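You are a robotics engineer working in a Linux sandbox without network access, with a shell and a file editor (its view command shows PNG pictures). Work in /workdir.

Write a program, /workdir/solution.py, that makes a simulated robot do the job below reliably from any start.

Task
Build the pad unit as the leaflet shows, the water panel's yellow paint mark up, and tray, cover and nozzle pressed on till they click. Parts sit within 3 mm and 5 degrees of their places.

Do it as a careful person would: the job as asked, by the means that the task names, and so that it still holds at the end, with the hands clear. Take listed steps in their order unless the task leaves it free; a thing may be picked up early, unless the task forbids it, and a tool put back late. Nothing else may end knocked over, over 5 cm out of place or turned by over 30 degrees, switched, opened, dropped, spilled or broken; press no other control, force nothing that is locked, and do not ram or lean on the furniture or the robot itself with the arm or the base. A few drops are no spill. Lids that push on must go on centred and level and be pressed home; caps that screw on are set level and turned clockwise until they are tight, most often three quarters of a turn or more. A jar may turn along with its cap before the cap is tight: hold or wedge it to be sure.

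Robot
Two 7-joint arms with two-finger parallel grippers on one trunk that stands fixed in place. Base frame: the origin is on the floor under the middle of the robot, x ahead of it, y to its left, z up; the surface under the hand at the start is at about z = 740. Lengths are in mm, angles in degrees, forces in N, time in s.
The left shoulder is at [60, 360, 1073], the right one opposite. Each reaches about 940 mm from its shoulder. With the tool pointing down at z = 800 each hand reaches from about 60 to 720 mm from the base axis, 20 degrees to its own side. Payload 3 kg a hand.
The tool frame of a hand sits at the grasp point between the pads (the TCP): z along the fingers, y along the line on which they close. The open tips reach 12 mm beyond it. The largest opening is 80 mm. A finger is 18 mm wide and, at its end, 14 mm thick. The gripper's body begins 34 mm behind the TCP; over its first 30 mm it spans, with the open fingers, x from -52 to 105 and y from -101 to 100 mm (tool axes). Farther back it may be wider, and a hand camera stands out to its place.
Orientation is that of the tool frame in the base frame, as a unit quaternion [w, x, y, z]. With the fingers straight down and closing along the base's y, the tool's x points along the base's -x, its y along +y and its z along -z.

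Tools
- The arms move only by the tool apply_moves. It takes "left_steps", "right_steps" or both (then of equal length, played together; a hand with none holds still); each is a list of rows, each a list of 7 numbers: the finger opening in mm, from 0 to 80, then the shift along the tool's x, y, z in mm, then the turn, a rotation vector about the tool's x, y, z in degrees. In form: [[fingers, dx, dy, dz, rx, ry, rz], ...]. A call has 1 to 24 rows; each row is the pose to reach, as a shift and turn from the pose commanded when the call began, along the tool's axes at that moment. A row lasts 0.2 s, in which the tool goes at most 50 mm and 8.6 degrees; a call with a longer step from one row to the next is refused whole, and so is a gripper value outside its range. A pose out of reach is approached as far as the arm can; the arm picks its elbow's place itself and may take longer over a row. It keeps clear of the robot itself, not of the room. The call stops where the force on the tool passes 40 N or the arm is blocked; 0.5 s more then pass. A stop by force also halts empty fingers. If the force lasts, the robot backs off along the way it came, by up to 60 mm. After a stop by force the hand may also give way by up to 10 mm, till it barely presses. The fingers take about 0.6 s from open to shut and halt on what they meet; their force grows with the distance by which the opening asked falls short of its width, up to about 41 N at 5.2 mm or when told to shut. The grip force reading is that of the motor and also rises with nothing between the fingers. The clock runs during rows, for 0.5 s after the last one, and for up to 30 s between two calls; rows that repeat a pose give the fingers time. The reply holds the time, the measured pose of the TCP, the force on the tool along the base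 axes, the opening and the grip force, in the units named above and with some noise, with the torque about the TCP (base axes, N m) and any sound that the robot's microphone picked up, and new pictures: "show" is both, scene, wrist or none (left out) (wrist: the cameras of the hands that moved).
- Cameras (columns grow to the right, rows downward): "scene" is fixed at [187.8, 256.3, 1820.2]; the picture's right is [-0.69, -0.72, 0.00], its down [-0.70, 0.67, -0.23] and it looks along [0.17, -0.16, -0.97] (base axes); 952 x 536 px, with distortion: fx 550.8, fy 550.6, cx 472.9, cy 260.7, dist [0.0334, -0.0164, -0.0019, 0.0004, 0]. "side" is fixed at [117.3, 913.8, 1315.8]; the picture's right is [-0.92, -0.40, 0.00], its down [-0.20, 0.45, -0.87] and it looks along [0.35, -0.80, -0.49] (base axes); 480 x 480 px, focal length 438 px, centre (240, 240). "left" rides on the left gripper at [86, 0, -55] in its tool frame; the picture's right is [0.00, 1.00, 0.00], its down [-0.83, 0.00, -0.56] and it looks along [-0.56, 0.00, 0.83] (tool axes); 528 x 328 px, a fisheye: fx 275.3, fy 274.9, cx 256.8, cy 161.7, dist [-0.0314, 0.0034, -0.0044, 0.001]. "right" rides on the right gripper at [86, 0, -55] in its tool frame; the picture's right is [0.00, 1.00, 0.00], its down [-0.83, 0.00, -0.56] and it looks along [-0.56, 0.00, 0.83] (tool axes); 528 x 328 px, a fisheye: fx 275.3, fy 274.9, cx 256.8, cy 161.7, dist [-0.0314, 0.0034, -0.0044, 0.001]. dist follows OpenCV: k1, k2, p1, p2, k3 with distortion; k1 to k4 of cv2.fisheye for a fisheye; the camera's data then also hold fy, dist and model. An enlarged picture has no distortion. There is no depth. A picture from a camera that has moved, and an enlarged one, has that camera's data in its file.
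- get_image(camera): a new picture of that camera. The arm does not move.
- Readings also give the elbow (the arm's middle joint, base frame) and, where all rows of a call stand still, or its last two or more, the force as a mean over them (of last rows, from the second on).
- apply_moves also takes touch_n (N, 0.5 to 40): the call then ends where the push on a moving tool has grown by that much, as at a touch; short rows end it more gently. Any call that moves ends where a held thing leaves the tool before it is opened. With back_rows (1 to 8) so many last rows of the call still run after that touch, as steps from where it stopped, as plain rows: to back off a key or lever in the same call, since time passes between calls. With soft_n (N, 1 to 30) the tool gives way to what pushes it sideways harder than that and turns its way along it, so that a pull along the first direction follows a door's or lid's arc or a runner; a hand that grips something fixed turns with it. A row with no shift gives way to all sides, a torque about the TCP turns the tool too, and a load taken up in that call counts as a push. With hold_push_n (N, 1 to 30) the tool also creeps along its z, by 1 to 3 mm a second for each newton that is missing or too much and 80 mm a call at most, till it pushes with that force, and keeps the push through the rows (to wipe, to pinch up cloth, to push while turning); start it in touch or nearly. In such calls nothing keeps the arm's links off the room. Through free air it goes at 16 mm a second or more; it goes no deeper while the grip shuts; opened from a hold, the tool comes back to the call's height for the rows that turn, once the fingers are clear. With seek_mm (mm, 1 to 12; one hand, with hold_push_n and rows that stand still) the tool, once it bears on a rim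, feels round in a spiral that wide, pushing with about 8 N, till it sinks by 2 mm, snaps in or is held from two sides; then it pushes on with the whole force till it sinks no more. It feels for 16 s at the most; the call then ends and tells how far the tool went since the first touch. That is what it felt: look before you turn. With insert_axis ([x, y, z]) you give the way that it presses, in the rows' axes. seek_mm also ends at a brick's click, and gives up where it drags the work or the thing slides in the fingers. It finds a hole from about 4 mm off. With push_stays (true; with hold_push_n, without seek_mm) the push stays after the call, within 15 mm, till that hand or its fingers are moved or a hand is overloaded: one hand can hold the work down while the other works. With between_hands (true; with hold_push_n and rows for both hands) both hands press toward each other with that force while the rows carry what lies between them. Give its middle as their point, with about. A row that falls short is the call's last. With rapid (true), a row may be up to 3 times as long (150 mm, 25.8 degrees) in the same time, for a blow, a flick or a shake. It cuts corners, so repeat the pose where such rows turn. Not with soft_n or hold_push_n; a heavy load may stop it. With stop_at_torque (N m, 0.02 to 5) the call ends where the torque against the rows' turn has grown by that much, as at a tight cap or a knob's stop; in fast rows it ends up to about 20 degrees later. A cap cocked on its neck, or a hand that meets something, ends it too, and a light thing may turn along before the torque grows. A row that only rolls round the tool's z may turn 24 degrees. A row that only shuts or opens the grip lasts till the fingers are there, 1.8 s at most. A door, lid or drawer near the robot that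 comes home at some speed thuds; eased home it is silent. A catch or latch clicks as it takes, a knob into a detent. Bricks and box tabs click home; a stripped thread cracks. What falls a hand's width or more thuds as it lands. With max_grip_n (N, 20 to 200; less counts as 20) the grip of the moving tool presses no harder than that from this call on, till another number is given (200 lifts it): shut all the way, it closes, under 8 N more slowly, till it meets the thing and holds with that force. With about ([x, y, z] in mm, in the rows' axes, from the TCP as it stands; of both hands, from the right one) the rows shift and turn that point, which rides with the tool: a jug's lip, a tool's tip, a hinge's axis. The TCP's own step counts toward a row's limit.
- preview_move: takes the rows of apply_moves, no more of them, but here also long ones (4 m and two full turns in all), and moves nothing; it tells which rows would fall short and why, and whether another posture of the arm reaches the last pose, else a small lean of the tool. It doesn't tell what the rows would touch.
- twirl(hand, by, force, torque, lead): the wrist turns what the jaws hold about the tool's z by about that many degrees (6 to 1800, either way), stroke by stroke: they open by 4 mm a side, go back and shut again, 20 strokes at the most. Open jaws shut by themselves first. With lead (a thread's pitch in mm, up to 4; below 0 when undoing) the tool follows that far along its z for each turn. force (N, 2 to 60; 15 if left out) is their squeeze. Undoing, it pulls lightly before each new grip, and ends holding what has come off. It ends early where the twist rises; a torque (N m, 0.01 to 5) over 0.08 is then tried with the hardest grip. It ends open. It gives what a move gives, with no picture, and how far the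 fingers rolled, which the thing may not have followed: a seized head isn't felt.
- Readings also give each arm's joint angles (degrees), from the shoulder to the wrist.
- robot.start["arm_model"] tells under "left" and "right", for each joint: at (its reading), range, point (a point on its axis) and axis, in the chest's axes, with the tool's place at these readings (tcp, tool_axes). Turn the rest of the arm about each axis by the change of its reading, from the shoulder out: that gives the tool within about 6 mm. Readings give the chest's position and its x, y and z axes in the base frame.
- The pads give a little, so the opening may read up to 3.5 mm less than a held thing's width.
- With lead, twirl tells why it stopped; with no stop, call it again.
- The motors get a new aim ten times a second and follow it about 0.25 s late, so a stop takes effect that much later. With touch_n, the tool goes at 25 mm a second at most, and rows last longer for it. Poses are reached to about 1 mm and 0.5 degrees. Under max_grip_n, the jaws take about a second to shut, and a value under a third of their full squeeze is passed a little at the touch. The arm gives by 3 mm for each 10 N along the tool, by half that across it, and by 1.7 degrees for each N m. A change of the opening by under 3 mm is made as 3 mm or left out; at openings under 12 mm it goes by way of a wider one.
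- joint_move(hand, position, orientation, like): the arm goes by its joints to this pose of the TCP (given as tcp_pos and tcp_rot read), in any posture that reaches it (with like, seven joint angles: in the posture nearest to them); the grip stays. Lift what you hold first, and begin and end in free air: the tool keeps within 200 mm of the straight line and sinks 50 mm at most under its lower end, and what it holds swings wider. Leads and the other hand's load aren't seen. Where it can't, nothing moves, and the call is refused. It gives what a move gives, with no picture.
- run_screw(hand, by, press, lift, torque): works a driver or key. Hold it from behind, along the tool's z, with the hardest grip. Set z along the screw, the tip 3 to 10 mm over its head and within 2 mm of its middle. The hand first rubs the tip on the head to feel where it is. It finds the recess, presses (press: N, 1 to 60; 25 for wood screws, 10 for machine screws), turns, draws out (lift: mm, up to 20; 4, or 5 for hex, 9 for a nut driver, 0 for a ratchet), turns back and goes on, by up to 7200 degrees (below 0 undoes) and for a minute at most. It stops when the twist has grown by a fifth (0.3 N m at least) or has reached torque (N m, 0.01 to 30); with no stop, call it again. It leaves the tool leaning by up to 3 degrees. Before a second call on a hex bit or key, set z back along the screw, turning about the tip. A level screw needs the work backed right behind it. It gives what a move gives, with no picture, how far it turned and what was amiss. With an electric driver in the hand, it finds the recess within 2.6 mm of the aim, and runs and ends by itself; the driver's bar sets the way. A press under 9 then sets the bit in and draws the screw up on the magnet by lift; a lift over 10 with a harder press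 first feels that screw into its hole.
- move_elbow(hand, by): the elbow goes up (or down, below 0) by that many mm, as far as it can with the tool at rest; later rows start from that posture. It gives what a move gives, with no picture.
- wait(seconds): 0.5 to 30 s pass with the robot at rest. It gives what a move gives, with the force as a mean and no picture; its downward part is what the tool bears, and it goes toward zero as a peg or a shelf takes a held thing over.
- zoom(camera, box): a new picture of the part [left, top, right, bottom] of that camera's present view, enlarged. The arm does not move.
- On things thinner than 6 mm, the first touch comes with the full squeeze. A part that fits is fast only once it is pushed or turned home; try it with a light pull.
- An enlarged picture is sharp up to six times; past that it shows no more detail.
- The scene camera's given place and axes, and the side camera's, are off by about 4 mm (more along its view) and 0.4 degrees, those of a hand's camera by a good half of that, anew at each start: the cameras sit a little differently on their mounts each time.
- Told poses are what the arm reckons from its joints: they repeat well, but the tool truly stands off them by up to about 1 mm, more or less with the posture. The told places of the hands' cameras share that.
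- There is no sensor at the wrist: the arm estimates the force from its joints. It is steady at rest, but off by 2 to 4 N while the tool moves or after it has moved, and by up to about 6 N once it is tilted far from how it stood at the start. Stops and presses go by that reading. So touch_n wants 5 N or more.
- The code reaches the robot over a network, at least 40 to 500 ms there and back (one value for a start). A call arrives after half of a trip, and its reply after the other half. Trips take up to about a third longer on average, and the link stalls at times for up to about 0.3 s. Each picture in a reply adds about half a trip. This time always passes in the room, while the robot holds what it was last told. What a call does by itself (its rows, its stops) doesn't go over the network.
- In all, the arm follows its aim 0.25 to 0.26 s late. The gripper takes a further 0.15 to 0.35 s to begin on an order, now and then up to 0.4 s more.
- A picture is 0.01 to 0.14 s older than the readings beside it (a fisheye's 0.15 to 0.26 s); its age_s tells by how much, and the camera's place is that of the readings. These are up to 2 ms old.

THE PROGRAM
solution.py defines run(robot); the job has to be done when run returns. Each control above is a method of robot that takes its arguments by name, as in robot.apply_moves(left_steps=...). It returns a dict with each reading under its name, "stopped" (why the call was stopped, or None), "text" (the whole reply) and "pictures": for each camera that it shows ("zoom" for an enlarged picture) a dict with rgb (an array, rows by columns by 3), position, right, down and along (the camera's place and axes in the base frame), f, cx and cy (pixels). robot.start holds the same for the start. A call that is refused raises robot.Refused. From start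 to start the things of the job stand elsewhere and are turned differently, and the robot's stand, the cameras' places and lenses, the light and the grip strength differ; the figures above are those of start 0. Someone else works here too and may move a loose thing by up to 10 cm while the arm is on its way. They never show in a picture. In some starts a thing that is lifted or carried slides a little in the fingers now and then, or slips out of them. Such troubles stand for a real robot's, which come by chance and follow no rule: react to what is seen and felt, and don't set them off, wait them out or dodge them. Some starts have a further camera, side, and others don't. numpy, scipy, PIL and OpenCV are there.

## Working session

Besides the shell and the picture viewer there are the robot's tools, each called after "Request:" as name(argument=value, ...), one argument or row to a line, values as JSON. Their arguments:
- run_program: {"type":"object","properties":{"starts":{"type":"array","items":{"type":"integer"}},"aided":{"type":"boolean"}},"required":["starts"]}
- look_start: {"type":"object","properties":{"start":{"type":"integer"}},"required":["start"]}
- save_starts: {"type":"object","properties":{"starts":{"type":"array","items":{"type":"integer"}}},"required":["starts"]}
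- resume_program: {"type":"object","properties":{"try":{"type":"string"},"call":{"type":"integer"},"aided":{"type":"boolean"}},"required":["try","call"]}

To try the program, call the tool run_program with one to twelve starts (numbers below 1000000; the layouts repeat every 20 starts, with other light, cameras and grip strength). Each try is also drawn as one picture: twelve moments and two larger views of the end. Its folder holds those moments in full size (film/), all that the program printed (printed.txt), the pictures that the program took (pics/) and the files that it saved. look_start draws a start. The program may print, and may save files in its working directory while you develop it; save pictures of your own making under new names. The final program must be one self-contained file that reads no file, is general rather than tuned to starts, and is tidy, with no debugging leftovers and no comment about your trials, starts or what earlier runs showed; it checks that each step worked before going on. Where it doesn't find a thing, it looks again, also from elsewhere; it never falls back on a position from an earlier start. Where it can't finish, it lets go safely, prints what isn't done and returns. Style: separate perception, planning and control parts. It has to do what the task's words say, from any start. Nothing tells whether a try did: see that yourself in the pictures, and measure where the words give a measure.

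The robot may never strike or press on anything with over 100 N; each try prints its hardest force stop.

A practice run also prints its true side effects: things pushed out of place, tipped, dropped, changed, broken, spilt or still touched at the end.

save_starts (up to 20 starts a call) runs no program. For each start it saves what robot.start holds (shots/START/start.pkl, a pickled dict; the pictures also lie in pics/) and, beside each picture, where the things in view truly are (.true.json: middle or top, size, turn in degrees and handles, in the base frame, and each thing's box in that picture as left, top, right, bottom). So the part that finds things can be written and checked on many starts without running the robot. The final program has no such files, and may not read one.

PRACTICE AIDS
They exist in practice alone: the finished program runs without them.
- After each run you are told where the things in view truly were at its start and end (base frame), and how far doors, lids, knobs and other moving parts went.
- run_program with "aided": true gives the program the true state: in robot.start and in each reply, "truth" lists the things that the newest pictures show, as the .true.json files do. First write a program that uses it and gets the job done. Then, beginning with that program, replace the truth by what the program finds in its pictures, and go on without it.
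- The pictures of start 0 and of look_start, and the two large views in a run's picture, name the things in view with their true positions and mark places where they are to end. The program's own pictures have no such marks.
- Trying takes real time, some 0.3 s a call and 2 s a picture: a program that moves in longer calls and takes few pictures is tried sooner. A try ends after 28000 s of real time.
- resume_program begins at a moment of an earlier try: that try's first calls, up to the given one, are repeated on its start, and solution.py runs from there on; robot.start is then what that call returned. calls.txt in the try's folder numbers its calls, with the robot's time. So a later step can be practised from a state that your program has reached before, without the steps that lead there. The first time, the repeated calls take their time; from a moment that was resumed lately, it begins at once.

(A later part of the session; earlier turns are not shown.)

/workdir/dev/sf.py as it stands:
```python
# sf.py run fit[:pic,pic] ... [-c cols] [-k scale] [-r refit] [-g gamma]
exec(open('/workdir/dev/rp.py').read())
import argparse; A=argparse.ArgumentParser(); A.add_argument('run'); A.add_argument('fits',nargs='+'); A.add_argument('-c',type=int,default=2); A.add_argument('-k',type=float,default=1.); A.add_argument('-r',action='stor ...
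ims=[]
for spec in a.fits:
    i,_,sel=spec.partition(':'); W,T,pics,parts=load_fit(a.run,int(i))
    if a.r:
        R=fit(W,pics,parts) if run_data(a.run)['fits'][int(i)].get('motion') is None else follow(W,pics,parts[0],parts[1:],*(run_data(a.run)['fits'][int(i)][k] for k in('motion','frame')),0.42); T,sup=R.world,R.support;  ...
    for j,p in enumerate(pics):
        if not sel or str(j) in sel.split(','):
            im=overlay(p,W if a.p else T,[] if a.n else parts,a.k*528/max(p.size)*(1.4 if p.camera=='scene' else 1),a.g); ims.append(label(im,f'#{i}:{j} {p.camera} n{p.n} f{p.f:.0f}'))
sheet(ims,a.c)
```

```bash
cd /workdir && cat src/44_search.py src/46_eyes.py; sed -n '/def tray_outline/,/^def cover/p' src/29_shapes.py
```

```text
# ==================================================================================================
# Perception: searching the bench by colour and rough shape
# ==================================================================================================

CELL = 3.0
GROUND = np.stack(np.meshgrid(np.arange(150, 900, CELL), np.arange(-680, 720, CELL), 0, indexing="ij"), 3)[:, :, 0]
SOFTNESS = np.array([0.3, 0.18, 0.06, 0.3])     # of the limits of a colour
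EVEN = np.array([0.58, 0.08, 0.06])             # how much the tints of the bare bench vary, shadows and all
LEAST_MATCH = 0.35
LEAST_VIEW = 0.4      # the share of a part's outline that must be in view to tell whether it is there


class Overview:
    """A picture of the bench, with its colours taken relative to the board's wood."""

    def __init__(self, world, picture):
        self.picture, self.view = picture, world[picture.camera]
        pixels = picture.project(self.view, GROUND + BOARD_TOP * Z)
        own, shown = picture.tints(0.75), picture.shows(pixels)
        ground = look_up(own, pixels)
        if BASE in world:
            self.off_board = world.off_board(GROUND)
            wooden = shown & (self.off_board < 1)
        else:
            self.off_board = np.zeros(shown.shape)
            wooden = shown & (ground[..., WARM] > np.percentile(ground[..., WARM], 15) + 0.3)
        if wooden.sum() < 300:
            raise Trouble("the board is not in view")
        self.surface = GROUND + (BOARD_TOP - BOARD_THICKNESS * (self.off_board > 0))[..., None] * Z
        scale = picture.f / (self.view[2, 3] - BOARD_TOP)
        self.traits = np.dstack([own - np.median(ground[wooden], 0), picture.roughness(max(scale, 1.5))])

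    def evidence(self, limits, height, known):
        """Over the ground: 1 where this colour shows at this height, -1 where another does, and 0 where
        the robot or one of the known solids is in the way."""
        inside = np.minimum(self.traits - limits[:, 0], limits[:, 1] - self.traits) / SOFTNESS
        fits = np.clip(inside + 0.5, 0, 1).prod(2).astype(np.float32)
        points, eye = GROUND + (BOARD_TOP + height) * Z, self.view[:3, 3]
        pixels = self.picture.project(self.view, points)
        sparse = points[1::3, 1::3]
        beyond = eye + (sparse - eye) * (eye[2] - BOARD_TOP) / (eye[2] - BOARD_TOP - height)
        hidden = (self.picture.screens + known).hide(eye, beyond.reshape(-1, 3)).reshape(sparse.shape[:2])
        seen = cv2.resize(1 - hidden.astype(np.float32), GROUND.shape[1::-1]) * self.picture.shows(pixels)
        return (2 * look_up(fits, pixels)[..., 0] - 1) * seen


def stencil(body):
    """Weights that reward a colour on the body's footprint and punish it round about."""
    height = np.ptp(body.corners[:, 2])
    gap = 2 + 0.15 * min(height, 60)
    count = int((np.linalg.norm(body.corners[:, :2], axis=1).max() + gap + 15) / CELL)
    steps = np.arange(-count, count + 1) * CELL
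    points = np.stack(np.meshgrid(steps, steps, -1, indexing="ij"), 3).reshape(-1, 3)
    footprint = body.hide(1e6 * Z, points, 0).reshape(len(steps), -1)
    away = ndimage.distance_transform_edt(~footprint) * CELL
    ring = (away > gap) & (away < gap + 13)
    return (footprint / footprint.sum() - 0.6 * ring / ring.sum()).astype(np.float32)


def guesses(overview, part, rest, known, count):
    """The likeliest poses of a part that lies this way up, by its colour; those on the board come first."""
    body, found, best = part.outline.body.at(rest), [], []
    top, weights = body.corners[:, 2].max(), stencil(body)
    evidence = np.mean([overview.evidence(part.outline.colour, top * share, known)
                        for share in ((0.25, 0.85) if top > 100 else (0.6,))], 0).astype(np.float32)
    period = 360 / len(part.turns) if abs(rest[2, 2]) > 0.9 else 360
    middle = (len(weights) // 2,) * 2
    for yaw in np.linspace(0, period, int(np.ceil(period / max(130 / middle[0], 1.5))), endpoint=False):
        turned = cv2.warpAffine(weights, cv2.getRotationMatrix2D(middle, yaw, 1), weights.shape)
        match = cv2.filter2D(evidence, -1, turned, borderType=cv2.BORDER_CONSTANT) - overview.off_board / 150
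        peaks = np.argwhere((match == cv2.dilate(match, np.ones((15, 15)))) & (match > LEAST_MATCH))
        found += [(match[i, j], shift(*overview.surface[i, j]) @ turn(Z, yaw) @ rest) for i, j in peaks]
    for _, T in sorted(found, key=lambda one: -one[0]):
        if not any(alike(part, either, other, 25, 35) for other in best for either in either_way(part, T)):
            best.append(T)
            DEV.setdefault('match', []).append(round(float(_), 2))  #D
        if len(best) == count:
            break
    return best


def share_in_view(world, picture, part):
    """How much of a part's outline is in a picture and not hidden by other things."""
    view, alone = world[picture.camera], World()
    alone.place(part, world[part], spread(0, 0))
    shown, whole = (visible_pieces(scene, part, view[:3, 3], screens)[0][:, 0]
                    for scene, screens in ((world, picture.screens), (alone, Solids())))
    return picture.shows(picture.project(view, shown)).sum() / len(whole)


def is_bare(world, picture, plot):
    """Tells whether a picture shows nothing but even bench on a plot."""
    view, corners = world[picture.camera], plot.corners
    points = np.stack(np.meshgrid(*np.linspace(corners.min(0), corners.max(0), 50).T[:2], -BOARD_THICKNESS), 3)
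    points = apply(world.board, points.reshape(-1, 3))
    pixels = picture.project(view, points)
    seen = picture.shows(pixels) & ~(picture.screens + world.solids().grown(8)).hide(view[:3, 3], points)
    if seen.mean() < 0.75:
        return False
    low, high = np.percentile(look_up(picture.tints(1.5), pixels[seen]), (0.5, 99.5), axis=0)
    return bool((high - low < EVEN).all())


def either_way(part, T):
    """The pose, and for a part whose ends differ by little, the same end for end."""
    return [T, T @ part.outline.reversal] if part.outline.token else [T]


def distinction(world, picture, part, T):
    """How clearly the picture shows the token of a part at this pose; NaN if that place is not in view."""
    if not part.outline.token:
        return 0.0
    lines, tint = part.outline.token
    view, points = world[picture.camera], apply(T, lines)
    pixels = picture.project(view, points)
    if not picture.shows(pixels).all() or picture.screens.hide(view[:3, 3], points.reshape(-1, 3)).any():
        return np.nan
    return look_up(picture.tints(1.5), pixels)[..., tint].std(1).max()


# ==================================================================================================
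# Perception: looking
# ==================================================================================================

SCENE_ERROR = spread((4, 4, 12), 0.4)
SCENE_DRIFT = spread((1.5, 1.5, 4), 0.08)          # stands for its lens's errors, from one region to the next
MOUNT_ERROR = spread((1.4, 1.4, 2.5), 0.22)
REST_ERROR = spread(0.3, 0.15)
ARM_BULK = 15.0                                    # by which an arm may hide more than its model does
BY_SIZE = (FRAME, PANEL, COVER, TRAY, STRAINER, NOZZLE)


class Eyes:
    """Takes pictures and brings the world into line with them."""

    def __init__(self, link, world, hands):
        self.link, self.world, self.hands = link, world, hands
        self.lenses = link.readings["pictures"]
        self.sureness = {}       # that a part's ends have been told apart rightly
        self.mirages = []        # parts and places at which the scene camera alone is not believed
        scene = self.lenses["scene"]
        world.place("scene", pose(scene["position"]) @ axes(scene["along"], np.array(scene["down"])), SCENE_ERROR)
        for hand in hands:
            world.place(hand.name, CAMERA_MOUNT, MOUNT_ERROR, hand.tool)

    def screens(self, camera):
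        """What of the robot may be in a camera's way."""
        bodies = (gripper_solids(hand.width).at(hand.pose) if hand.name == camera else hand.solids(ARM_BULK)
                  for hand in self.hands)
        return sum(bodies, Solids()).grown(2)

    def size(self, camera):
        return np.array(self.lenses[camera]["rgb"].shape[1::-1], float)

    def pixels(self, camera, points):
        """Roughly where points lie in a camera's own picture, and the pixels to a millimetre there."""
        lens, local = self.lenses[camera], apply(inv(self.world[camera]), points)
        angle = np.arctan2(np.linalg.norm(local[:, :2], axis=1), local[:, 2])[:, None]
        radius = np.tan(angle.clip(0, 1.3)) if camera == "scene" else angle
        return (unit(local[:, :2]) * radius * lens["f"] + [lens["cx"], lens["cy"]],
                lens["f"] / np.linalg.norm(local, axis=1, keepdims=True))

    def frame(self, camera, points, margin):
        """The corners of the part of a camera's picture that holds these points."""
        pixels, scale = self.pixels(camera, points)
        low = (pixels - margin * scale - 5).min(0).clip(0, self.size(camera) - 40)
        return np.array([low, (pixels + margin * scale + 5).max(0).clip(low + 40, self.size(camera))])

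    def in_sight(self, camera, part):
        """The points of a part's outline that a camera should show."""
        points = visible_pieces(self.world, part, self.world[camera][:3, 3], self.screens(camera))[0][:, 0]
        pixels = self.pixels(camera, points)[0]
        return points[((pixels > 0) & (pixels < self.size(camera))).all(1)]

    def picture(self, camera, frame):
        if not self.link.at_rest:
            self.link.call("wait", seconds=0.5)
        reply = self.link.call("zoom", camera=camera, box=np.ravel(frame).tolist())
        return Picture(reply["pictures"]["zoom"], camera, self.screens(camera))

    def track(self, pictures, parts):
        result = explain(self.world, pictures, parts)
        dev_fit(self, 'track', self.world, pictures, parts, result)  #D
        self.world.take_over(result.world)

    def follow(self, pictures, part, others, motion, frame, least=LEAST_SUPPORT):
        """Brings a part up to date that may have moved. Tells how well it shows; 0 if it does not."""
        result = follow(self.world, pictures, part, others, motion, frame, least)
        dev_fit(self, 'follow', self.world, pictures, [part, *others], result, motion, frame)  #D
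        if result:
            self.world.take_over(result.world)
        return result.support[part] if result else 0.0

    def calibrate(self, hand):
        """Finds how a hand's camera sits on its mount, from the finger pads in its picture."""
        pads = Part("pads", Solids(), pads_outline(hand.width))
        picture = self.picture(hand.name, self.frame(hand.name, pads.outline.body.at(hand.pose).corners, 6))
        picture.screens = Solids()
        self.world.place(pads, pose(), spread(0.1, 0), hand.tool)
        self.track([picture], [pads])
        self.world.forget(pads)

    def identify(self, camera, part, candidates):
        """Looks closely at guessed poses of a part, and keeps the one that its edges bear out."""
        trials = []
        for guess in candidates:
            corners = part.solids.at(guess).corners
            mm, degrees = 6 + np.ptp(corners[:, 2]) / 30, 1 + 400 / np.linalg.norm(np.ptp(corners[:, :2], axis=0))
            picture = self.picture(camera, self.frame(camera, corners, 2 * mm))
            for T in either_way(part, guess):
                trial = self.world.copy()
                trial.suppose(part, T, flat(mm, degrees) + REST_ERROR)
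                result = fit(trial, [picture], [part])
                dev_fit(self, 'identify', trial, [picture], [part], result)  #D
                place = result.world[part]
                support = (result.support[part] - result.world.off_board(place[:3, 3]) / 250
                           - max(0, LEAST_VIEW - share_in_view(result.world, picture, part)))
                if camera == "scene" and self.is_mirage(part, place):
                    support = 0.0
                log('   in view %.2f support %.2f' % (share_in_view(result.world, picture, part), support))  #D
                token = np.nan_to_num(distinction(result.world, picture, part, place))
                trials.append((token, support, result.world, picture))
                log('   distinction %.3f' % trials[-1][0]) if part.outline.token else None  #D
            if max(support for _, support, *_ in trials) >= SURE_SUPPORT:
                break
        needed = max([FAIR_SUPPORT] + [support - 0.15 for _, support, *_ in trials])
        trials = [trial for trial in trials if trial[1] >= needed]
        if trials:
            _, _, trial, picture = max(trials, key=lambda one: one[:2])
            self.world.take_over(trial)
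            self.sureness[part] = 0.0
            self.tell_ends(picture, part)
        return bool(trials)

    def tell_ends(self, picture, part):
        """Turns a lying part end for end if, by all pictures so far, its token is at the other end."""
        if part.outline.reversible and part.lies_as_usual(self.world[part]):
            own, other = either_way(part, self.world[part])
            lead = distinction(self.world, picture, part, own) - distinction(self.world, picture, part, other)
            self.sureness[part] = self.sureness.get(part, 0.0) + np.nan_to_num(lead)
            log('   ends', part.name, '%.3f %.3f' % (lead, self.sureness[part]))  #D
            if self.sureness[part] < 0:
                self.sureness[part] *= -1
                self.world.suppose(part, other, flat(1, 1) + REST_ERROR)

    def disbelieve(self, part):
        """Forgets where a part lies, since it may have been mistaken for something else."""
        self.mirages.append((part, self.world[part]))
        self.world.forget(part)

    def is_mirage(self, part, place):
        return any(other is part and apart(place, T)[0] < 20 for other, T in self.mirages)

    def locate(self, camera, part):
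        """Finds a lying part where it was, or nearly so. Tells whether it is there, as far as can be seen."""
        solids = part.solids.at(self.world[part])
        picture = self.picture(camera, self.frame(camera, solids.corners, 10))
        least = FAIR_SUPPORT if np.ptp(solids.corners, axis=0).max() < 100 else LEAST_SUPPORT
        support = self.follow([picture], part, [], flat(1.5, 1), solids.middle, least)
        if not support:
            return camera == "scene" and share_in_view(self.world, picture, part) < LEAST_VIEW
        if part is NOZZLE and support < SURE_SUPPORT:
            self.identify(camera, part, [self.world[part]])
        self.tell_ends(picture, part)
        return True

    def overview(self, camera):
        frame = [(0, 0), self.size(camera)]
        if BASE in self.world:
            frame = self.frame(camera, box(*BOARD_SIZE, (0, 100)).at(self.world.board).corners, 60)
        return Overview(self.world, self.picture(camera, frame))

    def find_base(self, camera):
        """Finds the board by its colour, and the base on it. Tells whether they are there."""
        boards = guesses(self.overview(camera), BOARD, pose(), Solids(), 2)
        return self.identify(camera, BASE, [nearest_turn(BOARD, board, pose()) @ BASE_ON_BOARD for board in boards])

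    def survey(self, camera, parts):
        """Looks for these loose parts, where they were or anywhere else. Returns those not found."""
        missing = [part for part in BY_SIZE if part in parts and not (part in self.world and self.locate(camera, part))]
        overview = self.overview(camera) if missing else None
        for part in missing.copy():
            others = (other.outline.body.at(self.world[other]) for other in self.world.parts if other not in missing)
            known = sum(others, Solids()).grown(3)
            if self.identify(camera, part, (T for rest in part.rests for T in guesses(overview, part, rest, known, 3))):
                missing.remove(part)
        return missing

    def register(self):
        """Finds with the hands' cameras where the board that the scene camera shows stands to the arms."""
        self.world.loosen(["scene", BASE], spread((12, 12, 0), (0, 0, 0.5)), self.world[BASE])
        whole = box(*BOARD_SIZE, (0, 260)).at(self.world.board)
        self.track(self.close_ups([hand.name for hand in self.hands], self.world.parts, [whole], 40), self.world.parts)

    def look_behind_board(self):
        """Finds where nothing stands on the bench behind the board."""
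        picture = self.picture("scene", self.frame("scene", sum(PLOTS, Solids()).at(self.world.board).corners, 0))
        self.world.taken_plots = [plot for plot in PLOTS if not is_bare(self.world, picture, plot)]
        log('plots taken', [plot.corners[0, 1] for plot in self.world.taken_plots])  #D

    def close_ups(self, cameras, parts, regions, margin):
        """Pictures of what each camera can see of the parts in the first region, and in the others
        where that shows them much larger."""
        pictures = []
        for camera in cameras:
            points, frames = np.concatenate([self.in_sight(camera, part) for part in parts]), []
            for region in regions:
                inside = points[region.distances(points).min(0) < 0]
                if len(inside) > 5:
                    frame = self.frame(camera, inside, margin)
                    if not frames or np.ptp(frames[0], axis=0).max() > 1.7 * max(np.ptp(frame, axis=0).max(), 88):
                        frames.append(frame)
            pictures += [self.picture(camera, frame) for frame in frames]
        return pictures

    def inspect(self, cameras, part, motion, frame, in_unit=True):
        """Finds a part again that may have moved so about this frame, together with what is to bear it.

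        Tells how well the part shows; 0 if it does not."""
        T, bearers = self.world[part], bearers_of(part) if in_unit else []
        regions = [part.solids.grown(55 if in_unit else 5).at(T)]
        if in_unit and part.foot[1]:
            mouth = shift(z=part.depth) @ self.world.seat(part)
            regions += [box(50, 30, 35).at(mouth @ shift(0, end * part.foot[1], part.foot[2])) for end in (-1, 1)]
        pictures = self.close_ups(cameras, [part, *bearers], regions, 8)
        for bearer in bearers:
            self.world.unsettle(bearer)
        if "scene" in cameras:
            self.world.loosen(["scene"], SCENE_DRIFT, self.world["scene"])
        return self.follow(pictures, part, bearers, motion, frame)

    def gauge_panel(self, camera):
        """Measures from straight above where the panel stands in the frame. Tells whether both ends showed."""
        seat, bearers = self.world.seat(PANEL), bearers_of(PANEL)
        regions = [box(30, span, (123, 150)).at(seat) for span in ((-100, -138), (100, 138), 138)]
        pictures = [self.picture(camera, self.frame(camera, region.corners, 12)) for region in regions]
        for bearer in bearers:
            self.world.unsettle(bearer)
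        self.track(pictures, bearers)
        near, far = (panel_end(self.world, picture, end) for picture, end in zip(pictures, (-1, 1)))
        log('gauge', near, far)  #D
        if abs(far[1] - near[1] - 247) > 4 or abs(far[0] - near[0]) > 6:
            return False
        found = self.world.seat(PANEL) @ shift(*(near + far) / 2) @ axes(Z, np.r_[far - near, 0])
        self.world.suppose(PANEL, found, flat(0.5, 0.3) + REST_ERROR)
        log('gauged', dev_truth(self.world, PANEL), dev_truth(self.world, FRAME))  #D
        return True

    def judge_of_views(self, holder, helper, sink):
        """A function that tells how much doubt a view from the helper would leave about the held part's
        feet, once the holder has gone down by `sink` mm."""
        part, trial, down = holder.load, self.world.copy(), shift(z=-sink)
        parts, screens = [part, *bearers_of(part)], holder.solids(ARM_BULK).grown(2).at(down)
        trial.local[trial.carrier[holder.tool]] = down @ holder.told
        trial.loosen([part], holder.grasp.slip, trial[holder.tool])
        trial.loosen([SUPPORT[part]], flat(1, 0.3), trial[SUPPORT[part]])
        trial = foresee(trial, trial[holder.name], gripper_solids(holder.width).grown(2).at(trial[holder.tool]), parts)
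        fingers = gripper_solids(helper.width).grown(2).at(inv(CAMERA_MOUNT))
        feet = apply(trial[part], part.feet)

        def judge(view):
            doubt = foresee(trial, view, screens + fingers.at(view), parts).doubt(part, SUPPORT[part], feet)
            return np.linalg.norm(doubt * [1, 1, 0.5])
        return judge


def tray_outline():
    tubes = np.arange(-2.5, 3) * 37.7
    body = (box((20.5, 22), 126.6, (-38.5, 0)).mirrored(X) + box((20.5, 22), 120.3, (-50, -38)).mirrored(X)
            + box(20.5, (125.2, 126.6), (-27, 0)).mirrored(Y) + box(20.5, 125.5, (-26.8, -24.8))
            + box((-35, -22), 112, (-1.8, 0)) + box((22, 35), (3.5, 112), (-1.8, 0)).mirrored(Y)
            + box(16.3, (126.6, 131), (-2.6, -0.8)).mirrored(Y))
    body = sum((box(7, (y - 7, y + 7), (-25, -15.5)) for y in tubes), body)
    corner = (chain((22, 112, -0.3), (22, 126.6, -0.3), (22.5, 126.8, -38.5), (22.5, 120.2, -38.5),
                    (22.7, 120.2, -49.7), (22.7, 0, -49.7))
              + chain((20.6, 0, -0.2), (20.6, 125, -0.2)) + chain((20.5, 0, -24.8), (20.5, 125, -24.8)))
    end = [straight((-x, y, z), (x, y, z)) for x, y, z in ((20.5, 125.3, -24.9), (20.5, 125.4, -0.4), (22, 126.8, -27))]
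    lips = [bar([(35.05, 4, -0.6), (34.6, 4, 0), (35, 4, -1.6), (28, 4, -0.9)], 108 * Y),
            bar([(22, 112.1, -0.3), (22, 112.1, -1.6), (22, 100, -0.9)], 13 * X)]
    tab = bar([(-16.3, 131, -0.9), (-16.3, 131, -2.5), (-16.3, 128.5, -1.7)], 32.6 * X)
    notch = mirrored([straight((23, 3.3, -0.3), (35, 3.3, -0.3))], Y)
    edges = mirrored(corner, X, Y) + mirrored(end, Y) + notch + [circle(8.5, -24.7, y, 6) for y in tubes]
    return Outline(body, edges, mirrored(lips, X, Y) + mirrored([tab], Y), BLACK, tone=-1,
                   token=([straight((x, -9, 0), (x, 9, 0))[0] for x in (27, 29, 31)], LIGHT),
                   reversal=turn(Z, 180), reversible=True)


def cover_outline():
```

```bash
cd /workdir && for p in tray cover; do for f in $(grep -l "TROUBLE the $p slipped" runs/*/log.txt); do r=$(basename $(dirname $f)); n=$(grep -n "TROUBLE the $p slipped" $f | head -1 | cut -d: -f1); echo "$p $r: $(tail -n +$n $f | grep -E " $p 0\.[0-9]+ d" | head -1 | grep -oE "y-?[0-9.]+ t[0-9]+" | head -1) | $(tail -n +$n $f | grep -E 'TROUBLE' | cut -c18-60 | uniq | head -4 | tr '\n' ';') | $(grep 'END base' $f | tail -1 | grep -oE "$p \[[^]]*\]")"; done; done; echo; grep -l "grip .* tray" runs/*/log.txt | wc -l; cat /tmp/mc.py | head -40; cat dev/lab.py
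```

```text
tray 021_start24: y-90.0 t0 |  the tray slipped out of the left hand; the left hand was stopped: stopped in row ; the fingers met something on the way to a ; the left hand was stopped: stopped in row ; | 
tray 022_start23:  |  the tray slipped out of the fingers; | 
tray 025_start34: y-86.0 t76 |  the tray slipped out of the fingers; the tray was not found; | tray [-173.  -52.  -23.]
tray 032_start81: y-98.0 t0 |  the tray slipped out of the fingers; the nozzle slipped out of the fingers; the nozzle was not found; | tray [  0.  -1. 261.]
tray 035_start90: y-88.0 t76 |  the tray slipped out of the fingers; there is no room to set the tray upright; | tray [-81.   7. -23.]
tray 035_start97: y-103.0 t180 |  the tray slipped out of the fingers; the tray is no longer where it was; there is no room to set the tray upright; | tray [-135.   25.  -27.]
cover 024_start39: y1.0 t0 |  the cover slipped out of the fingers; | 
cover 032_start74: y-25.0 t0 |  the cover slipped out of the fingers; | cover [  1.   1. 292.]
cover 033_start30: y0.0 t0 |  the cover slipped out of the fingers; the cover is no longer where it was; the nozzle slipped out of the fingers; | cover [  1.   0. 292.]
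cover 033_start58: y-14.0 t0 |  the cover slipped out of the fingers; | cover [  0.   0. 292.]
cover 033_start76: y-3.0 t0 |  the cover slipped out of the fingers; | cover [  0.  -2. 292.]
cover 033_start81: y0.0 t0 |  the cover slipped out of the fingers; | cover [  1.   0. 292.]

97
exec(open('dev/lab.py').read())
import re
name=sys.argv[1]; N=int(sys.argv[2]); part=PARTS[name]; rng=np.random.default_rng(1)
seen=set(); runs=[]
for run in sorted(glob.glob('runs/03[0-2]_*')):
    s=int(run.split('start')[1])%20
    if s not in seen and os.path.exists(run+'/dev.pkl'): seen.add(s); runs.append(run)
FULL=KEEP_OUT
OPEN=(box((-250, 900), 1200, (-100, -BOARD_THICKNESS)) + box((190, 900), (-150,1200), (0, 265))
            + box((460, 900), 1200, (0, 1200)) + box((30, 900), (-1200, -432), (0, 145)))
def best(job):
    W=job.world; P=job.planner; turns=P.equal_turns(part); out=[]
    for grasps in (part.grasps,part.spare_grasps):
        for hand in job.hands:
            obs=P.obstacles(hand,[part],other_arm=False)
            c=P.grasp_costs(hand,grasps,[W[part]@t for t in turns],obs)[0].min()
            if np.isfinite(c): return c
    return np.inf
tot=bad=bad2=0
for run in runs:
    last=None
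    for l in open(run+'/log.txt'):
        m=re.search(r' #(\d+) ',l)
        if m: last=int(m[1])
        if ' plan '+name in l: break
    else: continue
    job=job_at(run[5:],last); W=job.world; T0=W[part]; n=0
    for _ in range(200):
        a=rng.uniform(0,360); d=rng.uniform(60,100)
        T=pose(T0[:3,3]+direction(a)*d)@turn(Z,rng.uniform(-25,25))@pose(rotation=T0[:3,:3]) if 0 else pose(T0[:3,3]+direction(a)*d,(turn(Z,rng.uniform(-25,25))@T0)[:3,:3])
        b=apply(inv(W.board),part.solids.at(T).middle[:3,3])
        if abs(b[0])>170-15 or abs(b[1])>420-15: continue
        if W.solids([part]).clearance(part.solids,(shift(z=1)@T)[None],30)[0]<0.5: continue
        gap=(W.solids([part,BOARD])).clearance(part.solids,(T)[None],60)[0]
        W.suppose(part,T,flat(1,1)); KEEP_OUT=FULL; tot+=1
        if not np.isfinite(best(job)):
            bad+=1; KEEP_OUT=OPEN; c=best(job); bad2+=not np.isfinite(c)
            print(run[5:],np.round(b[:2]),'gap %.0f'%gap,'open: %.1f'%c,flush=True)
        n+=1
        if n==N: break
# lab: a Job in the state of a logged fit, for trying the planner offline
import sys,glob,pickle,os,time
os.chdir('/workdir'); DEV={'t':0}
def log(*a): pass
def dev_call(*a): pass
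for f in sorted(glob.glob('src/*.py')): exec(compile(open(f).read(),f,'exec'))
np.set_printoptions(suppress=True,precision=1,linewidth=200)
PARTS={p.name:p for p in (BASE,*ORDER)}
class Stub:
    class Refused(Exception): pass
def job_at(run,i,which='post'):
    D=pickle.load(open(f'runs/{run}/dev.pkl','rb')); F=D['fits'][i]; n=max(p[0] for p in F['pics'])
    r=Stub(); r.start=dict(D['start'],pictures=pickle.load(open('shots/0/start.pkl','rb'))['pictures'])
    job=Job(r); W=job.world; d=F[which]; K=lambda k:PARTS.get(k,k)
    for c in D['calls']:
        if c[0]<=n: job.link.readings.update(c[3])
    W.local={K(k):v for k,v in d['local'].items()}; W.carrier={K(k):K(v) for k,v in d['carrier'].items()}; W.slot={K(k):v for k,v in d['slot'].items()}
    W.covariance=d['covariance'].astype(float); W.mounted=[K(k) for k in d['mounted']]
    for h in job.hands:
        h.command=h.told
        for p in ORDER:
            if W.carrier.get(p)==h.tool: h.load=p
    job.D=D
    return job
def show(plan): return plan and (plan.hand.name,'%.1f'%plan.cost,np.round(twist(plan.grasp.tool)),plan.grasp.opening,plan.grasp.aside,np.round(plan.pick),None if plan.target is None else np.round(plan.target[:3,3]))
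```

```bash
cd /workdir && cat src/60_control.py; sed -n '/^def gripper_solids/,/^class Arm/p' src/25_robot.py; sed -n '/^class World/,$p' src/38_world.py
```

```text
# ==================================================================================================
# Control
# ==================================================================================================

MAX_ROWS = 24
JOINT_LEG = 50.0
SIDES = {"left": 1, "right": -1}
ARM_ERROR = spread(0.7, 0.06)


class Link:
    """Makes the calls to the robot, keeps its latest readings and tells the world of them."""

    def __init__(self, robot, world):
        self.robot, self.world = robot, world
        self.readings, self.postures = {}, {}
        self.at_rest = True
        self.clicked = False
        self._take_in(robot.start)

    def call(self, name, **arguments):
        try:
            reply = getattr(self.robot, name)(**arguments)
        except self.robot.Refused as refusal:
            raise Refusal(f"{name} was refused: {refusal}") from refusal
        self.at_rest = name in ("wait", "zoom")
        self.clicked |= any(line.startswith("heard") and ("snap" in line or "click" in line)
                            for line in reply["text"].splitlines())
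        self._take_in(reply)
        dev_call(self, name, arguments, reply)  #D
        return reply

    def _take_in(self, reply):
        self.readings.update(reply)
        for side in SIDES:
            w, x, y, z = self.readings[f"{side}_tcp_rot"]
            told = pose(self.readings[f"{side}_tcp_pos"], Rotation.from_quat([x, y, z, w]).as_matrix())
            self.world.local[f"{side} as told"] = told
            posture = np.array(self.readings[f"{side}_joint angles"])
            if side in self.postures:
                kept = np.exp(-np.abs(posture - self.postures[side]).max() / 70)
                self.world.fade(f"{side} tool", kept, pose(), ARM_ERROR)
            else:
                self.world.place(f"{side} tool", pose(), ARM_ERROR, f"{side} as told")
            self.postures[side] = posture


class Hand:
    """Moves one arm and its gripper, and keeps track of what it holds."""

    def __init__(self, link, world, name):
        self.link, self.world, self.name = link, world, name
        self.side, self.tool = SIDES[name], f"{name} tool"
        self.arm = Arm(link.readings, name)
        self.command, self.opening = self.told, min(self.width, 80.0)
        self.load = self.grasp = self.grip_width = None

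    def _reading(self, name):
        return np.array(self.link.readings[f"{self.name}_{name}"], float)

    @property
    def told(self):
        return self.world[f"{self.name} as told"]

    @property
    def pose(self):
        return self.world[self.tool]

    @property
    def aim(self):
        """Where the tool has been sent; friction in the joints keeps it a little off that."""
        return self.command @ self.world.local[self.tool]

    @property
    def held(self):
        """The load's pose in the tool's axes."""
        return self.world.local[self.load]

    @property
    def joints(self):
        return self._reading("joint angles")

    @property
    def width(self):
        return float(self._reading("width"))

    @property
    def pushing(self):
        return np.linalg.norm(self._reading("wrist_force")) > 15

    def tool_solids(self):
        """The gripper and its load, in the tool's axes."""
        solids = gripper_solids(self.width)
        return solids + self.load.solids.at(self.held) if self.load else solids

    def solids(self, bulk=0.0):
        """The gripper and the arm, the latter thicker by `bulk`, where they are now."""
        balls = [pose(middle) for middle in self.arm.balls(self.joints[None])[0]]
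        return gripper_solids(self.width).at(self.pose) + Solids(balls, np.outer(self.arm.RADII, [0.9] * 3) + bulk)

    def _move(self, name, commands, **arguments):
        """Makes a call that goes through these commanded poses. Tells whether a touch ended it."""
        stopped = self.link.call(name, **arguments)["stopped"] or ""
        if stopped:
            passed = [between(a, b, share) for a, b in zip([self.command, *commands], commands)
                      for share in np.linspace(0, 1, 9)]
            commands = [min(passed, key=lambda T: apart(T, self.told)[0])]
        followed = np.less(apart(commands[-1], self.told), (3, 1.5)).all() or (self.pushing and not stopped)
        self.command = commands[-1] if followed else self.told
        if self.command is not commands[-1]: log('aim reset', self.name, name, np.round(twist(inv(commands[-1]) @ self.told), 1))  #D
        if self.load and ("left the tool" in stopped or self.width < self.grip_width - 5):
            lost = self.load
            self.release()
            raise Slip(lost)
        if stopped and "as much as was asked" not in stopped:
            raise Trouble(f"the {self.name} hand was stopped: {stopped}")
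        return bool(stopped)

    def _rows(self, openings, commands, **options):
        rows = [[float(opening), *map(float, twist(inv(self.command) @ T))] for opening, T in zip(openings, commands)]
        return self._move("apply_moves", commands, **{f"{self.name}_steps": rows}, **options)

    def play(self, poses, **options):
        """Goes through these poses, one to a row. Tells whether a touch ended the move."""
        commands = np.array(poses) @ inv(self.world.local[self.tool])
        for first in range(0, len(commands), MAX_ROWS):
            chunk = list(commands[first:first + MAX_ROWS])
            if self._rows([self.opening] * len(chunk), chunk, **options):
                return True
            distance, angle = apart(self.told, chunk[-1])
            if distance > 15 and self.pushing and options:
                return True
            if distance > 15 or angle > 6:
                raise Trouble(f"the {self.name} hand fell {distance:.0f} mm and {angle:.0f} degrees short")
        return False

    def _leg(self, q):
        """Goes by the joints to a posture. Tells whether the arm has taken it."""
        tool = self.arm.forward(q[None])[0][0]
        x, y, z, w = Rotation.from_matrix(tool[:3, :3]).as_quat().tolist()
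        try:
            self._move("joint_move", [tool], hand=self.name, position=tool[:3, 3].tolist(),
                       orientation=[w, x, y, z], like=q.tolist())
        except Refusal:
            return False
        return np.abs(np.diff(self.arm.balls(np.array([q, self.joints])), axis=0)).max() < 30

    def follow(self, route):
        """Goes by the joints from posture to posture, in legs short enough to stay on the way.

        If the robot refuses a leg, or takes another posture than the one asked, this stops and gives the
        middle of that leg."""
        t0 = DEV['t']  #D
        for a, b in zip(route, route[1:]):
            stations = np.linspace(a, b, int(np.abs(a - b).max() / JOINT_LEG) + 2)
            for last, q in zip(stations, stations[1:]):
                if not self._leg(q):
                    log('diverted', np.round(last), np.round(q), np.round(self.joints))  #D
                    return (last + q) / 2
        log('follow', self.name, len(route), '%.1fs' % (DEV['t'] - t0), np.abs(route[0] - route[-1]).max().round(), 'want', np.round(route[-1]).astype(int), 'off', np.abs(self.joints - route[-1]).max().round(1))  #D
        return None

    def line(self, target, pace=0.3):
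        """Goes straight to a pose, gathering and losing speed gently; pace 1 is the fastest."""
        distance, angle = apart(self.aim, target)
        count = int(np.ceil(max(distance / 45, angle / 7.5) / pace)) + 3
        speed = np.minimum(np.minimum(np.arange(1, count + 1), np.arange(count, 0, -1)), 4)
        self.play([between(self.aim, target, share) for share in np.cumsum(speed) / speed.sum()])

    def feel(self, targets, force, step=4.0):
        """Goes straight from target to target until it is pushed back. Tells whether it was."""
        poses = []
        for a, b in zip([self.aim, *targets], targets):
            distance, angle = apart(a, b)
            count = max(int(np.ceil(max(distance, 4 * angle) / step)), 1)
            poses += [between(a, b, n / count) for n in range(1, count + 1)]
        return self.play(poses, touch_n=force)

    def set_fingers(self, opening):
        if opening == 0 or abs(opening - self.width) > 1.5:
            self.opening = opening
            self._rows([opening] * 3, [self.command] * 3)

    def grip(self, part, grasp):
        """Closes on a part, gently at first, and checks by the width that it is between the pads."""
        openings = [*np.arange(self.width - 4, max(grasp.width + 2, 12), -4.0), 0, 0, 0]
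        self.opening = 0
        self._rows(openings, [self.command] * len(openings))
        log('grip', self.name, part.name, self.width, self._reading('grasp_force'), self._reading('wrist_force'))  #D
        if not (grasp.width - 4 if grasp.exact else 1) < self.width < grasp.width + 3:
            width = self.width
            self.set_fingers(grasp.opening)
            raise Trouble(f"the fingers closed to {width:.0f} mm on the {part.name}")
        self.load, self.grasp, self.grip_width = part, grasp, self.width
        self.world.place(part, inv(grasp.tool), spread(0, 0), self.tool)
        self.world.loosen([part], grasp.error, self.pose)

    def release(self):
        if self.world.carrier[self.load] == self.tool:
            self.world.carry(self.load, BASE)
        self.load = None
        self.set_fingers(self.grasp.opening)


def gripper_solids(opening):
    finger = box(9, (0, 14), (-8, FINGER_TIP)) + box(10, (3, 20), (-21, -8)) + box(11, (6, 26), (-34, -21))
    return GRIPPER_BODY + finger.at(shift(y=opening / 2)).mirrored(Y)


def closing_solids(opening):
    """The gripper, with the room that its fingers sweep as they close."""
    return gripper_solids(opening) + box(9, opening / 2, (-8, FINGER_TIP))


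class Arm:
class World:
    """The poses of parts, hands and cameras, with the covariance of all their errors together.

    A thing may ride on a carrier: a part or a camera on a hand, a hand on its told pose. What one
    picture shows of two things thus tells how they stand to each other, whatever the camera's error."""

    def __init__(self):
        self.local, self.carrier, self.slot = {}, {}, {}
        self.covariance = np.zeros((0, 0))
        self.mounted = []
        self.taken_plots = PLOTS

    def __contains__(self, key):
        return key in self.local

    def __getitem__(self, key):
        carrier = self.carrier.get(key)
        return self.local[key] if carrier is None else self[carrier] @ self.local[key]

    def copy(self):
        other = World()
        other.take_over(self)
        return other

    def take_over(self, other):
        for name, value in vars(other).items():
            setattr(self, name, value.copy())

    def place(self, key, T, covariance, carrier=None):
        """Starts afresh with a thing; T is its pose on its carrier."""
        if key not in self.slot:
            self.slot[key] = slice(len(self.covariance), len(self.covariance) + 6)
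            self.covariance = np.pad(self.covariance, (0, 6))
        own = self.slot[key]
        self.covariance[own], self.covariance[:, own] = 0, 0
        self.covariance[own, own] = covariance
        self.local[key], self.carrier[key] = T, carrier

    def forget(self, key):
        self.local.pop(key, None)
        self.carrier.pop(key, None)

    def loosen(self, keys, covariance, frame):
        """Allows for these things having moved together, by a covariance about the given frame."""
        moves = np.zeros((len(self.covariance), 6))
        for key in keys:
            moves[self.slot[key]] = adjoint(inv(self[key]) @ frame)
        self.covariance += moves @ covariance @ moves.T

    def suppose(self, part, T, covariance):
        """Starts afresh with a part at about this pose. All parts that are not held ride on the base."""
        self.place(part, T if part is BASE else inv(self[BASE]) @ T, spread(0, 0), None if part is BASE else BASE)
        self.loosen([part], covariance, part.solids.at(T).middle)

    def fade(self, key, kept, usual, covariance):
        """Keeps only a share of what is known of a pose that otherwise scatters so about a usual one."""
        own = self.slot[key]
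        self.local[key] = between(usual, self.local[key], kept)
        self.covariance[own] *= kept
        self.covariance[:, own] *= kept
        self.covariance[own, own] += (1 - kept ** 2) * covariance

    def note_mounted(self, part):
        """From now on the part rides on what bears it."""
        self.place(part, inv(self[SUPPORT[part]]) @ self.nearest_seat(part), looseness(part), SUPPORT[part])
        self.mounted.append(part)

    def unsettle(self, part):
        """Allows for the base or a mounted part having shifted within its play."""
        if part is BASE:
            self.loosen([BASE], flat(0.6, 0.2), self[BASE])
        else:
            self.fade(part, 0.8, inv(self[SUPPORT[part]]) @ self.nearest_seat(part), looseness(part))

    def carry(self, key, carrier):
        """Hands a thing over to another carrier, where it is."""
        T, own, moves = self[key], self.slot[key], np.eye(len(self.covariance))
        for holder, sign in ((self.carrier[key], 1), (carrier, -1)):
            moves[own, self.slot[holder]] += sign * adjoint(inv(T) @ self[holder])
        self.covariance = moves @ self.covariance @ moves.T
        self.local[key], self.carrier[key] = inv(self[carrier]) @ T, carrier

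    def correct(self, change):
        for key, own in self.slot.items():
            if key in self:
                self.local[key] = self.local[key] @ from_twist(change[own])

    def slopes(self, key, points, ways):
        """How far points of a thing move along the given ways with each of the errors."""
        slopes = np.zeros((len(points), len(self.covariance)))
        while key in self.slot:
            T = self[key]
            levers = np.radians(np.cross(points - T[:3, 3], ways))
            slopes[:, self.slot[key]] = np.c_[ways @ T[:3, :3], levers @ T[:3, :3]]
            key = self.carrier[key]
        return slopes

    def offset_slopes(self, key, other, points):
        """The slopes of where these points of one thing are relative to another, along x, y and z."""
        points, ways = np.repeat(points, 3, 0), np.tile(np.eye(3), (len(points), 1))
        return self.slopes(key, points, ways) - self.slopes(other, points, ways)

    def doubt(self, key, other, points):
        """The largest standard deviations along x, y and z of these points, relative to another thing."""
        slopes = self.offset_slopes(key, other, points)
        return np.sqrt((slopes @ self.covariance * slopes).sum(1)).reshape(-1, 3).max(0)

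    @property
    def parts(self):
        return [part for part in (BASE, *ORDER) if part in self]

    @property
    def board(self):
        return self[BASE] @ inv(BASE_ON_BOARD)

    def off_board(self, points):
        """How far points lie beyond the board's edges, seen from above."""
        return np.linalg.norm((np.abs(apply(inv(self.board), points)[..., :2]) - BOARD_SIZE).clip(0), axis=-1)

    def seat(self, part):
        """Where the part belongs, as the part that bears it stands now."""
        return self[SUPPORT[part]] @ inv(SUPPORT[part].seat) @ part.seat

    def nearest_seat(self, part):
        return nearest_turn(part, self.seat(part), self[part])

    def places(self, part):
        """Where a part belongs by what bears it, and where by the base. It is best left halfway between."""
        seat = self.nearest_seat(part)
        return seat, nearest_turn(part, self[BASE] @ part.seat, seat)

    def miss(self, part):
        """How far to the side a part's middle is from the farther of its two places."""
        middle = part.solids.middle[:3, 3]
        return max(np.linalg.norm((apply(self[part], middle) - apply(T, middle))[:2]) for T in self.places(part))

    def feet_offsets(self, part):
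        """How far a part's feet are from where they belong, in the seat's axes."""
        return apply(inv(self.nearest_seat(part)) @ self[part], part.feet) - part.feet

    def over_seat(self, part):
        """Tells whether a part is in the unit or above it, roughly in line with its seat."""
        return part in self and np.abs(self.feet_offsets(part)[:, :2]).max() < 45

    def solids(self, without=()):
        things = (part.solids.at(self[part]) for part in self.parts if part not in without)
        return sum(things, BOARD_FIXTURES.at(self.board))
```

```bash
cd /workdir && export OMP_NUM_THREADS=1 && grep -E "#[0-9]+ (identify|follow) [lr] tray|#[0-9]+ follow .* [lr] tray" runs/035_start97/log.txt | awk '{print $3,$4,$5,$6,$7}' | sed -n '3,200p' | awk 'NR%9==1' | head -20; grep -E "#[0-9]+ (identify|follow).* [lrs] tray" runs/035_start90/log.txt | tail -8 | cut -c1-120; python dev/sf.py 035_start97 100 114 -c 2 -k 1.1 -n -g 0.5
```

```text
#90 follow 0.80:5*,0.80:-2,0.80:-9 r tray
#113 identify l tray 0.45
#136 identify r tray 0.37
#145 follow 0.00:0,0.44:-33*,0.46:-27 l tray
#168 identify r tray 0.66
#177 identify l tray 0.26
#200 follow 0.00:0,0.00:-3,0.00:-6 NONE r
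#237 identify r tray 0.38
#246 identify r tray 0.49
#255 identify l tray 0.27
#278 identify r tray 0.31
#287 identify r tray 0.39
#296 identify r tray 0.25
#305 identify r tray 0.52
#314 identify r tray 0.41
325   412 #85 identify l tray 0.70 d5.4/1.4 T-B[ 0.9 -0.6  0.9] y-88.0 t76
325   412 #86 identify l tray 0.73 d5.4/1.4 T-B[ 0.9 -0.6  0.9] y-88.0 t76
330   422 #88 follow 0.89:11*,0.89:6,0.91:5 s tray 0.89 d0.9/0.1 T-B[ 0.  -0.4  0.9] y-88.0 t76
333   422 #91 follow 0.90:19*,0.90:11,0.90:5 s tray 0.90 d0.2/0.3 T-B[ 0.2 -0.4  0.9] y-88.0 t76
336   422 #94 follow 0.91:24*,0.91:16,0.91:9 s tray 0.91 d0.0/0.1 T-B[ 0.2 -0.4  1. ] y-88.0 t76
339   422 #97 follow 0.91:26*,0.91:17,0.91:12 s tray 0.91 d0.0/0.0 T-B[ 0.2 -0.3  1. ] y-88.0 t76
342   422 #100 follow 0.91:27*,0.91:18,0.91:12 s tray 0.91 d0.0/0.0 T-B[ 0.2 -0.3  1. ] y-88.0 t76
345   422 #103 follow 0.91:26*,0.91:18,0.91:12 s tray 0.91 d0.0/0.0 T-B[ 0.2 -0.3  1. ] y-88.0 t76
```

View /workdir/v/m.png

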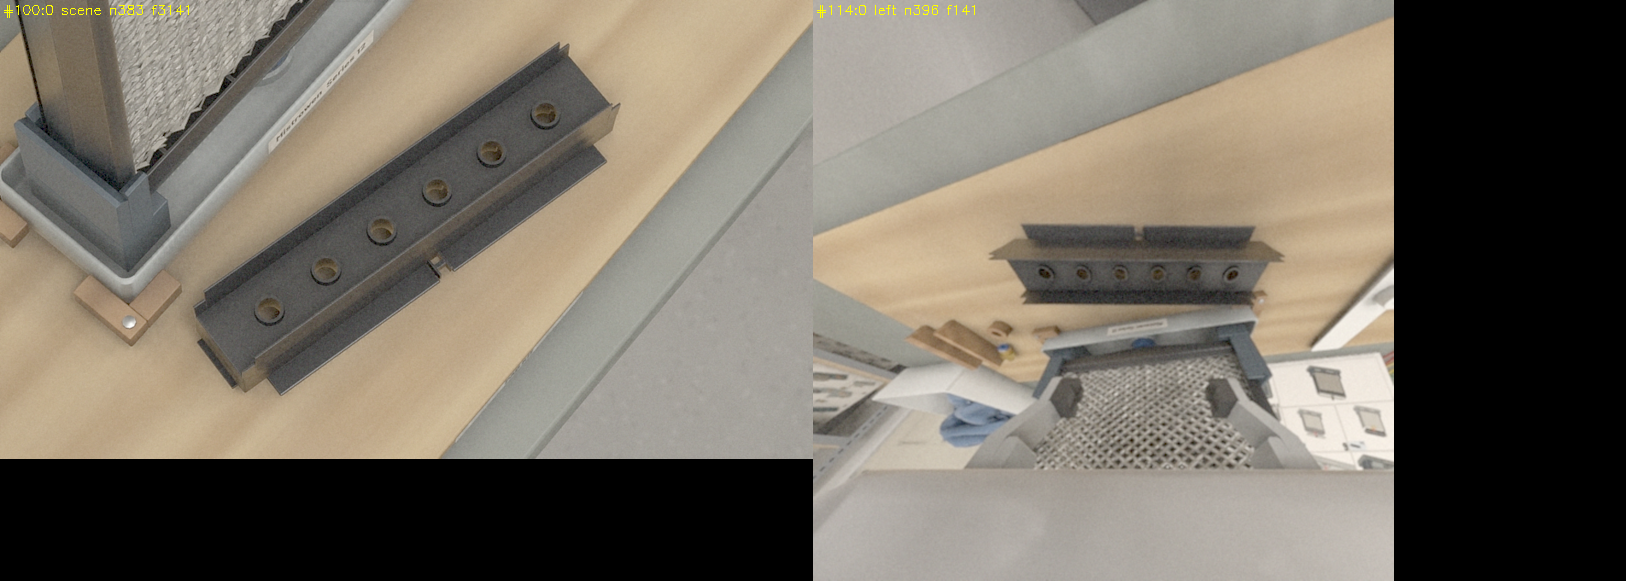

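```bash
cd /workdir && export OMP_NUM_THREADS=1 && cp -r src /tmp/src_bak_ctx11 && cat dev/rp.py | head -60; cat src/28_outline.py; grep -n "SUPPORT = \|_SUPPORT" src/42_fit.py | head -5; grep -n "GRIPPER_BODY\|^FINGER_TIP\|^CAMERA_MOUNT\|^ROBOT_STAND" -A1 src/25_robot.py | head -16
```

```text
# replay tools
exec(open('/workdir/dev/pl.py').read())
def key(k): return PARTS.get(k,k)
def load_world(d):
    W=World(); W.local={key(k):v for k,v in d['local'].items() if k!='pads'}; W.carrier={key(k):key(v) for k,v in d['carrier'].items()}; W.slot={key(k):v for k,v in d['slot'].items()}
    W.covariance=d['covariance'].astype(float); W.mounted=[PARTS[p] for p in d['mounted']]; return W
_D={}
def run_data(run):
    if run not in _D: _D[run]=pickle.load(open(f'runs/{run}/dev.pkl','rb'))
    return _D[run]
_P={}
def _pics(run):
    if run not in _P:
        calls=[int(l.split()[0]) for l in open(f'runs/{run}/calls.txt') if l.split()[-1]=='zoom']
        files=sorted(glob.glob(f'runs/{run}/pics/*_zoom.png'),key=lambda f:int(os.path.basename(f).split('_')[0]))
        if len(calls)!=len(files):
            calls=calls[-len(files):]; first=run_data(run)['fits'][0]['pics'][0][0]; calls=[c-calls[0]+first for c in calls]
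        _P[run]={n:f[:-4] for n,f in zip(calls,files)}
    return _P[run]
def load_pic(run,n,cam,poses,half):
    f=_pics(run)[n]; c=json.load(open(f+'.json')); c['rgb']=cv2.imread(f+'.png')[...,::-1].copy()
    p=Picture(c,cam,Solids(poses.astype(float),half)); p.n=n; p.told=cam_pose(c); return p
def load_fit(run,i):
    F=run_data(run)['fits'][i]
    return load_world(F['prior']),load_world(F['post']),[load_pic(run,*p) for p in F['pics']],[PARTS[p] for p in F['parts']]
# ==================================================================================================
# Outlines: the edges by which a thing is known in a picture, cut into short pieces
# ==================================================================================================

PIECE_POINTS = 12
ALONG_PIECE = np.linspace(0.05, 0.95, PIECE_POINTS)


def straight(a, b, longest=18.0):
    """A straight edge, as an array by piece, point and coordinate."""
    a, b = np.array(a, float), np.array(b, float)
    count = int(np.ceil(np.linalg.norm(b - a) / longest))
    return a + (b - a) * ((np.arange(count)[:, None] + ALONG_PIECE) / count)[..., None]


def chain(*corners):
    return [straight(a, b) for a, b in zip(corners, corners[1:])]


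def circle(radius, z, y=0.0, count=10):
    angle = 2 * np.pi * (np.arange(count)[:, None] + ALONG_PIECE) / count
    return np.stack([radius * np.cos(angle), y + radius * np.sin(angle), z + 0 * angle], 2)


def mirrored(edges, *normals):
    for normal in normals:
        edges = edges + [edge * (1 - 2 * normal) for edge in edges]
    return edges


def bar(section, along):
    """A rounded, convex bar, given by points round one end and the way to the other end."""
    return np.array([section, np.add(section, along)], float)


def barrel(radius, low, high, top_radius=None):
    return np.array([circle(r, z, count=4).reshape(-1, 3) for r, z in ((radius, low), (top_radius or radius, high))])


def colour(light=9, warm=9, green=9, rough=9):
    """Limits of how much lighter, warmer and greener than the board's wood a thing is, and how patterned."""
    return np.array([span(limits) for limits in (light, warm, green, rough)])


@dataclass
class Outline:
    body: Solids          # what blocks the view
    edges: list
    bars: list = ()       # rounded stretches, whose edges depend on the view
    colour: np.ndarray = None
    tone: int = 0         # whether it is darker (-1) or lighter (1) than what is usually behind it
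    ragged: bool = False  # known by its pattern, not by sharp edges
    token: tuple = ()     # lines across what tells its ends apart, and the tint that changes along them
    reversal: np.ndarray = None   # what turns it end for end
    reversible: bool = False      # the same end for end, but for that token

    def pieces(self, eye):
        """All pieces as seen from a point in the thing's own axes, and the edge that each is on."""
        edges = list(self.edges)
        for first, last in self.bars:
            along = unit((last - first).mean(0))
            across = unit(np.cross(along, first.mean(0) - eye))
            depth = (first - eye) @ np.cross(across, along)
            bearing = (first - eye) @ across / depth.clip(1e-3)
            for n in (bearing.argmin(), bearing.argmax()) if depth.min() > 0 else ():
                edges.append(straight(first[n], last[n], np.clip(np.linalg.norm(last[n] - first[n]) / 3, 6, 18)))
        return np.concatenate(edges), np.repeat(np.arange(len(edges)), [len(edge) for edge in edges])


7:LEAST_SUPPORT = 0.42  # the share of a part's edges that must be found to follow it,
8:FAIR_SUPPORT = 0.55   # to know it anew,
9:GOOD_SUPPORT = 0.62   # to try no other match nearby,
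10:SURE_SUPPORT = 0.7    # and to look for it nowhere else
242:        if all(fits[-1].support[part] >= GOOD_SUPPORT for part in parts[:1]):
6:CAMERA_MOUNT = shift(86, 0, -55) @ axes((-0.5628, 0, 0.8266), np.array([-0.8266, 0, -0.5628]))
7:FINGER_TIP = 12.0
8:GRIPPER_BODY = (box(22, 102, (-150, -34)) + box(33, 40, (-108, -70)) + cylinder(46, (-150, -108))
9-                + box((-53, -30), 17, (-80, -43))
--
11:ROBOT_STAND = (box((-250, 200), 520, (0, 745)) + box((-250, -80), 80, (0, 2000))
12-               + cylinder(100, (740, 1130)).at(shift(60, 360)).mirrored(Y))
--
17:    return GRIPPER_BODY + finger.at(shift(y=opening / 2)).mirrored(Y)
18-
```

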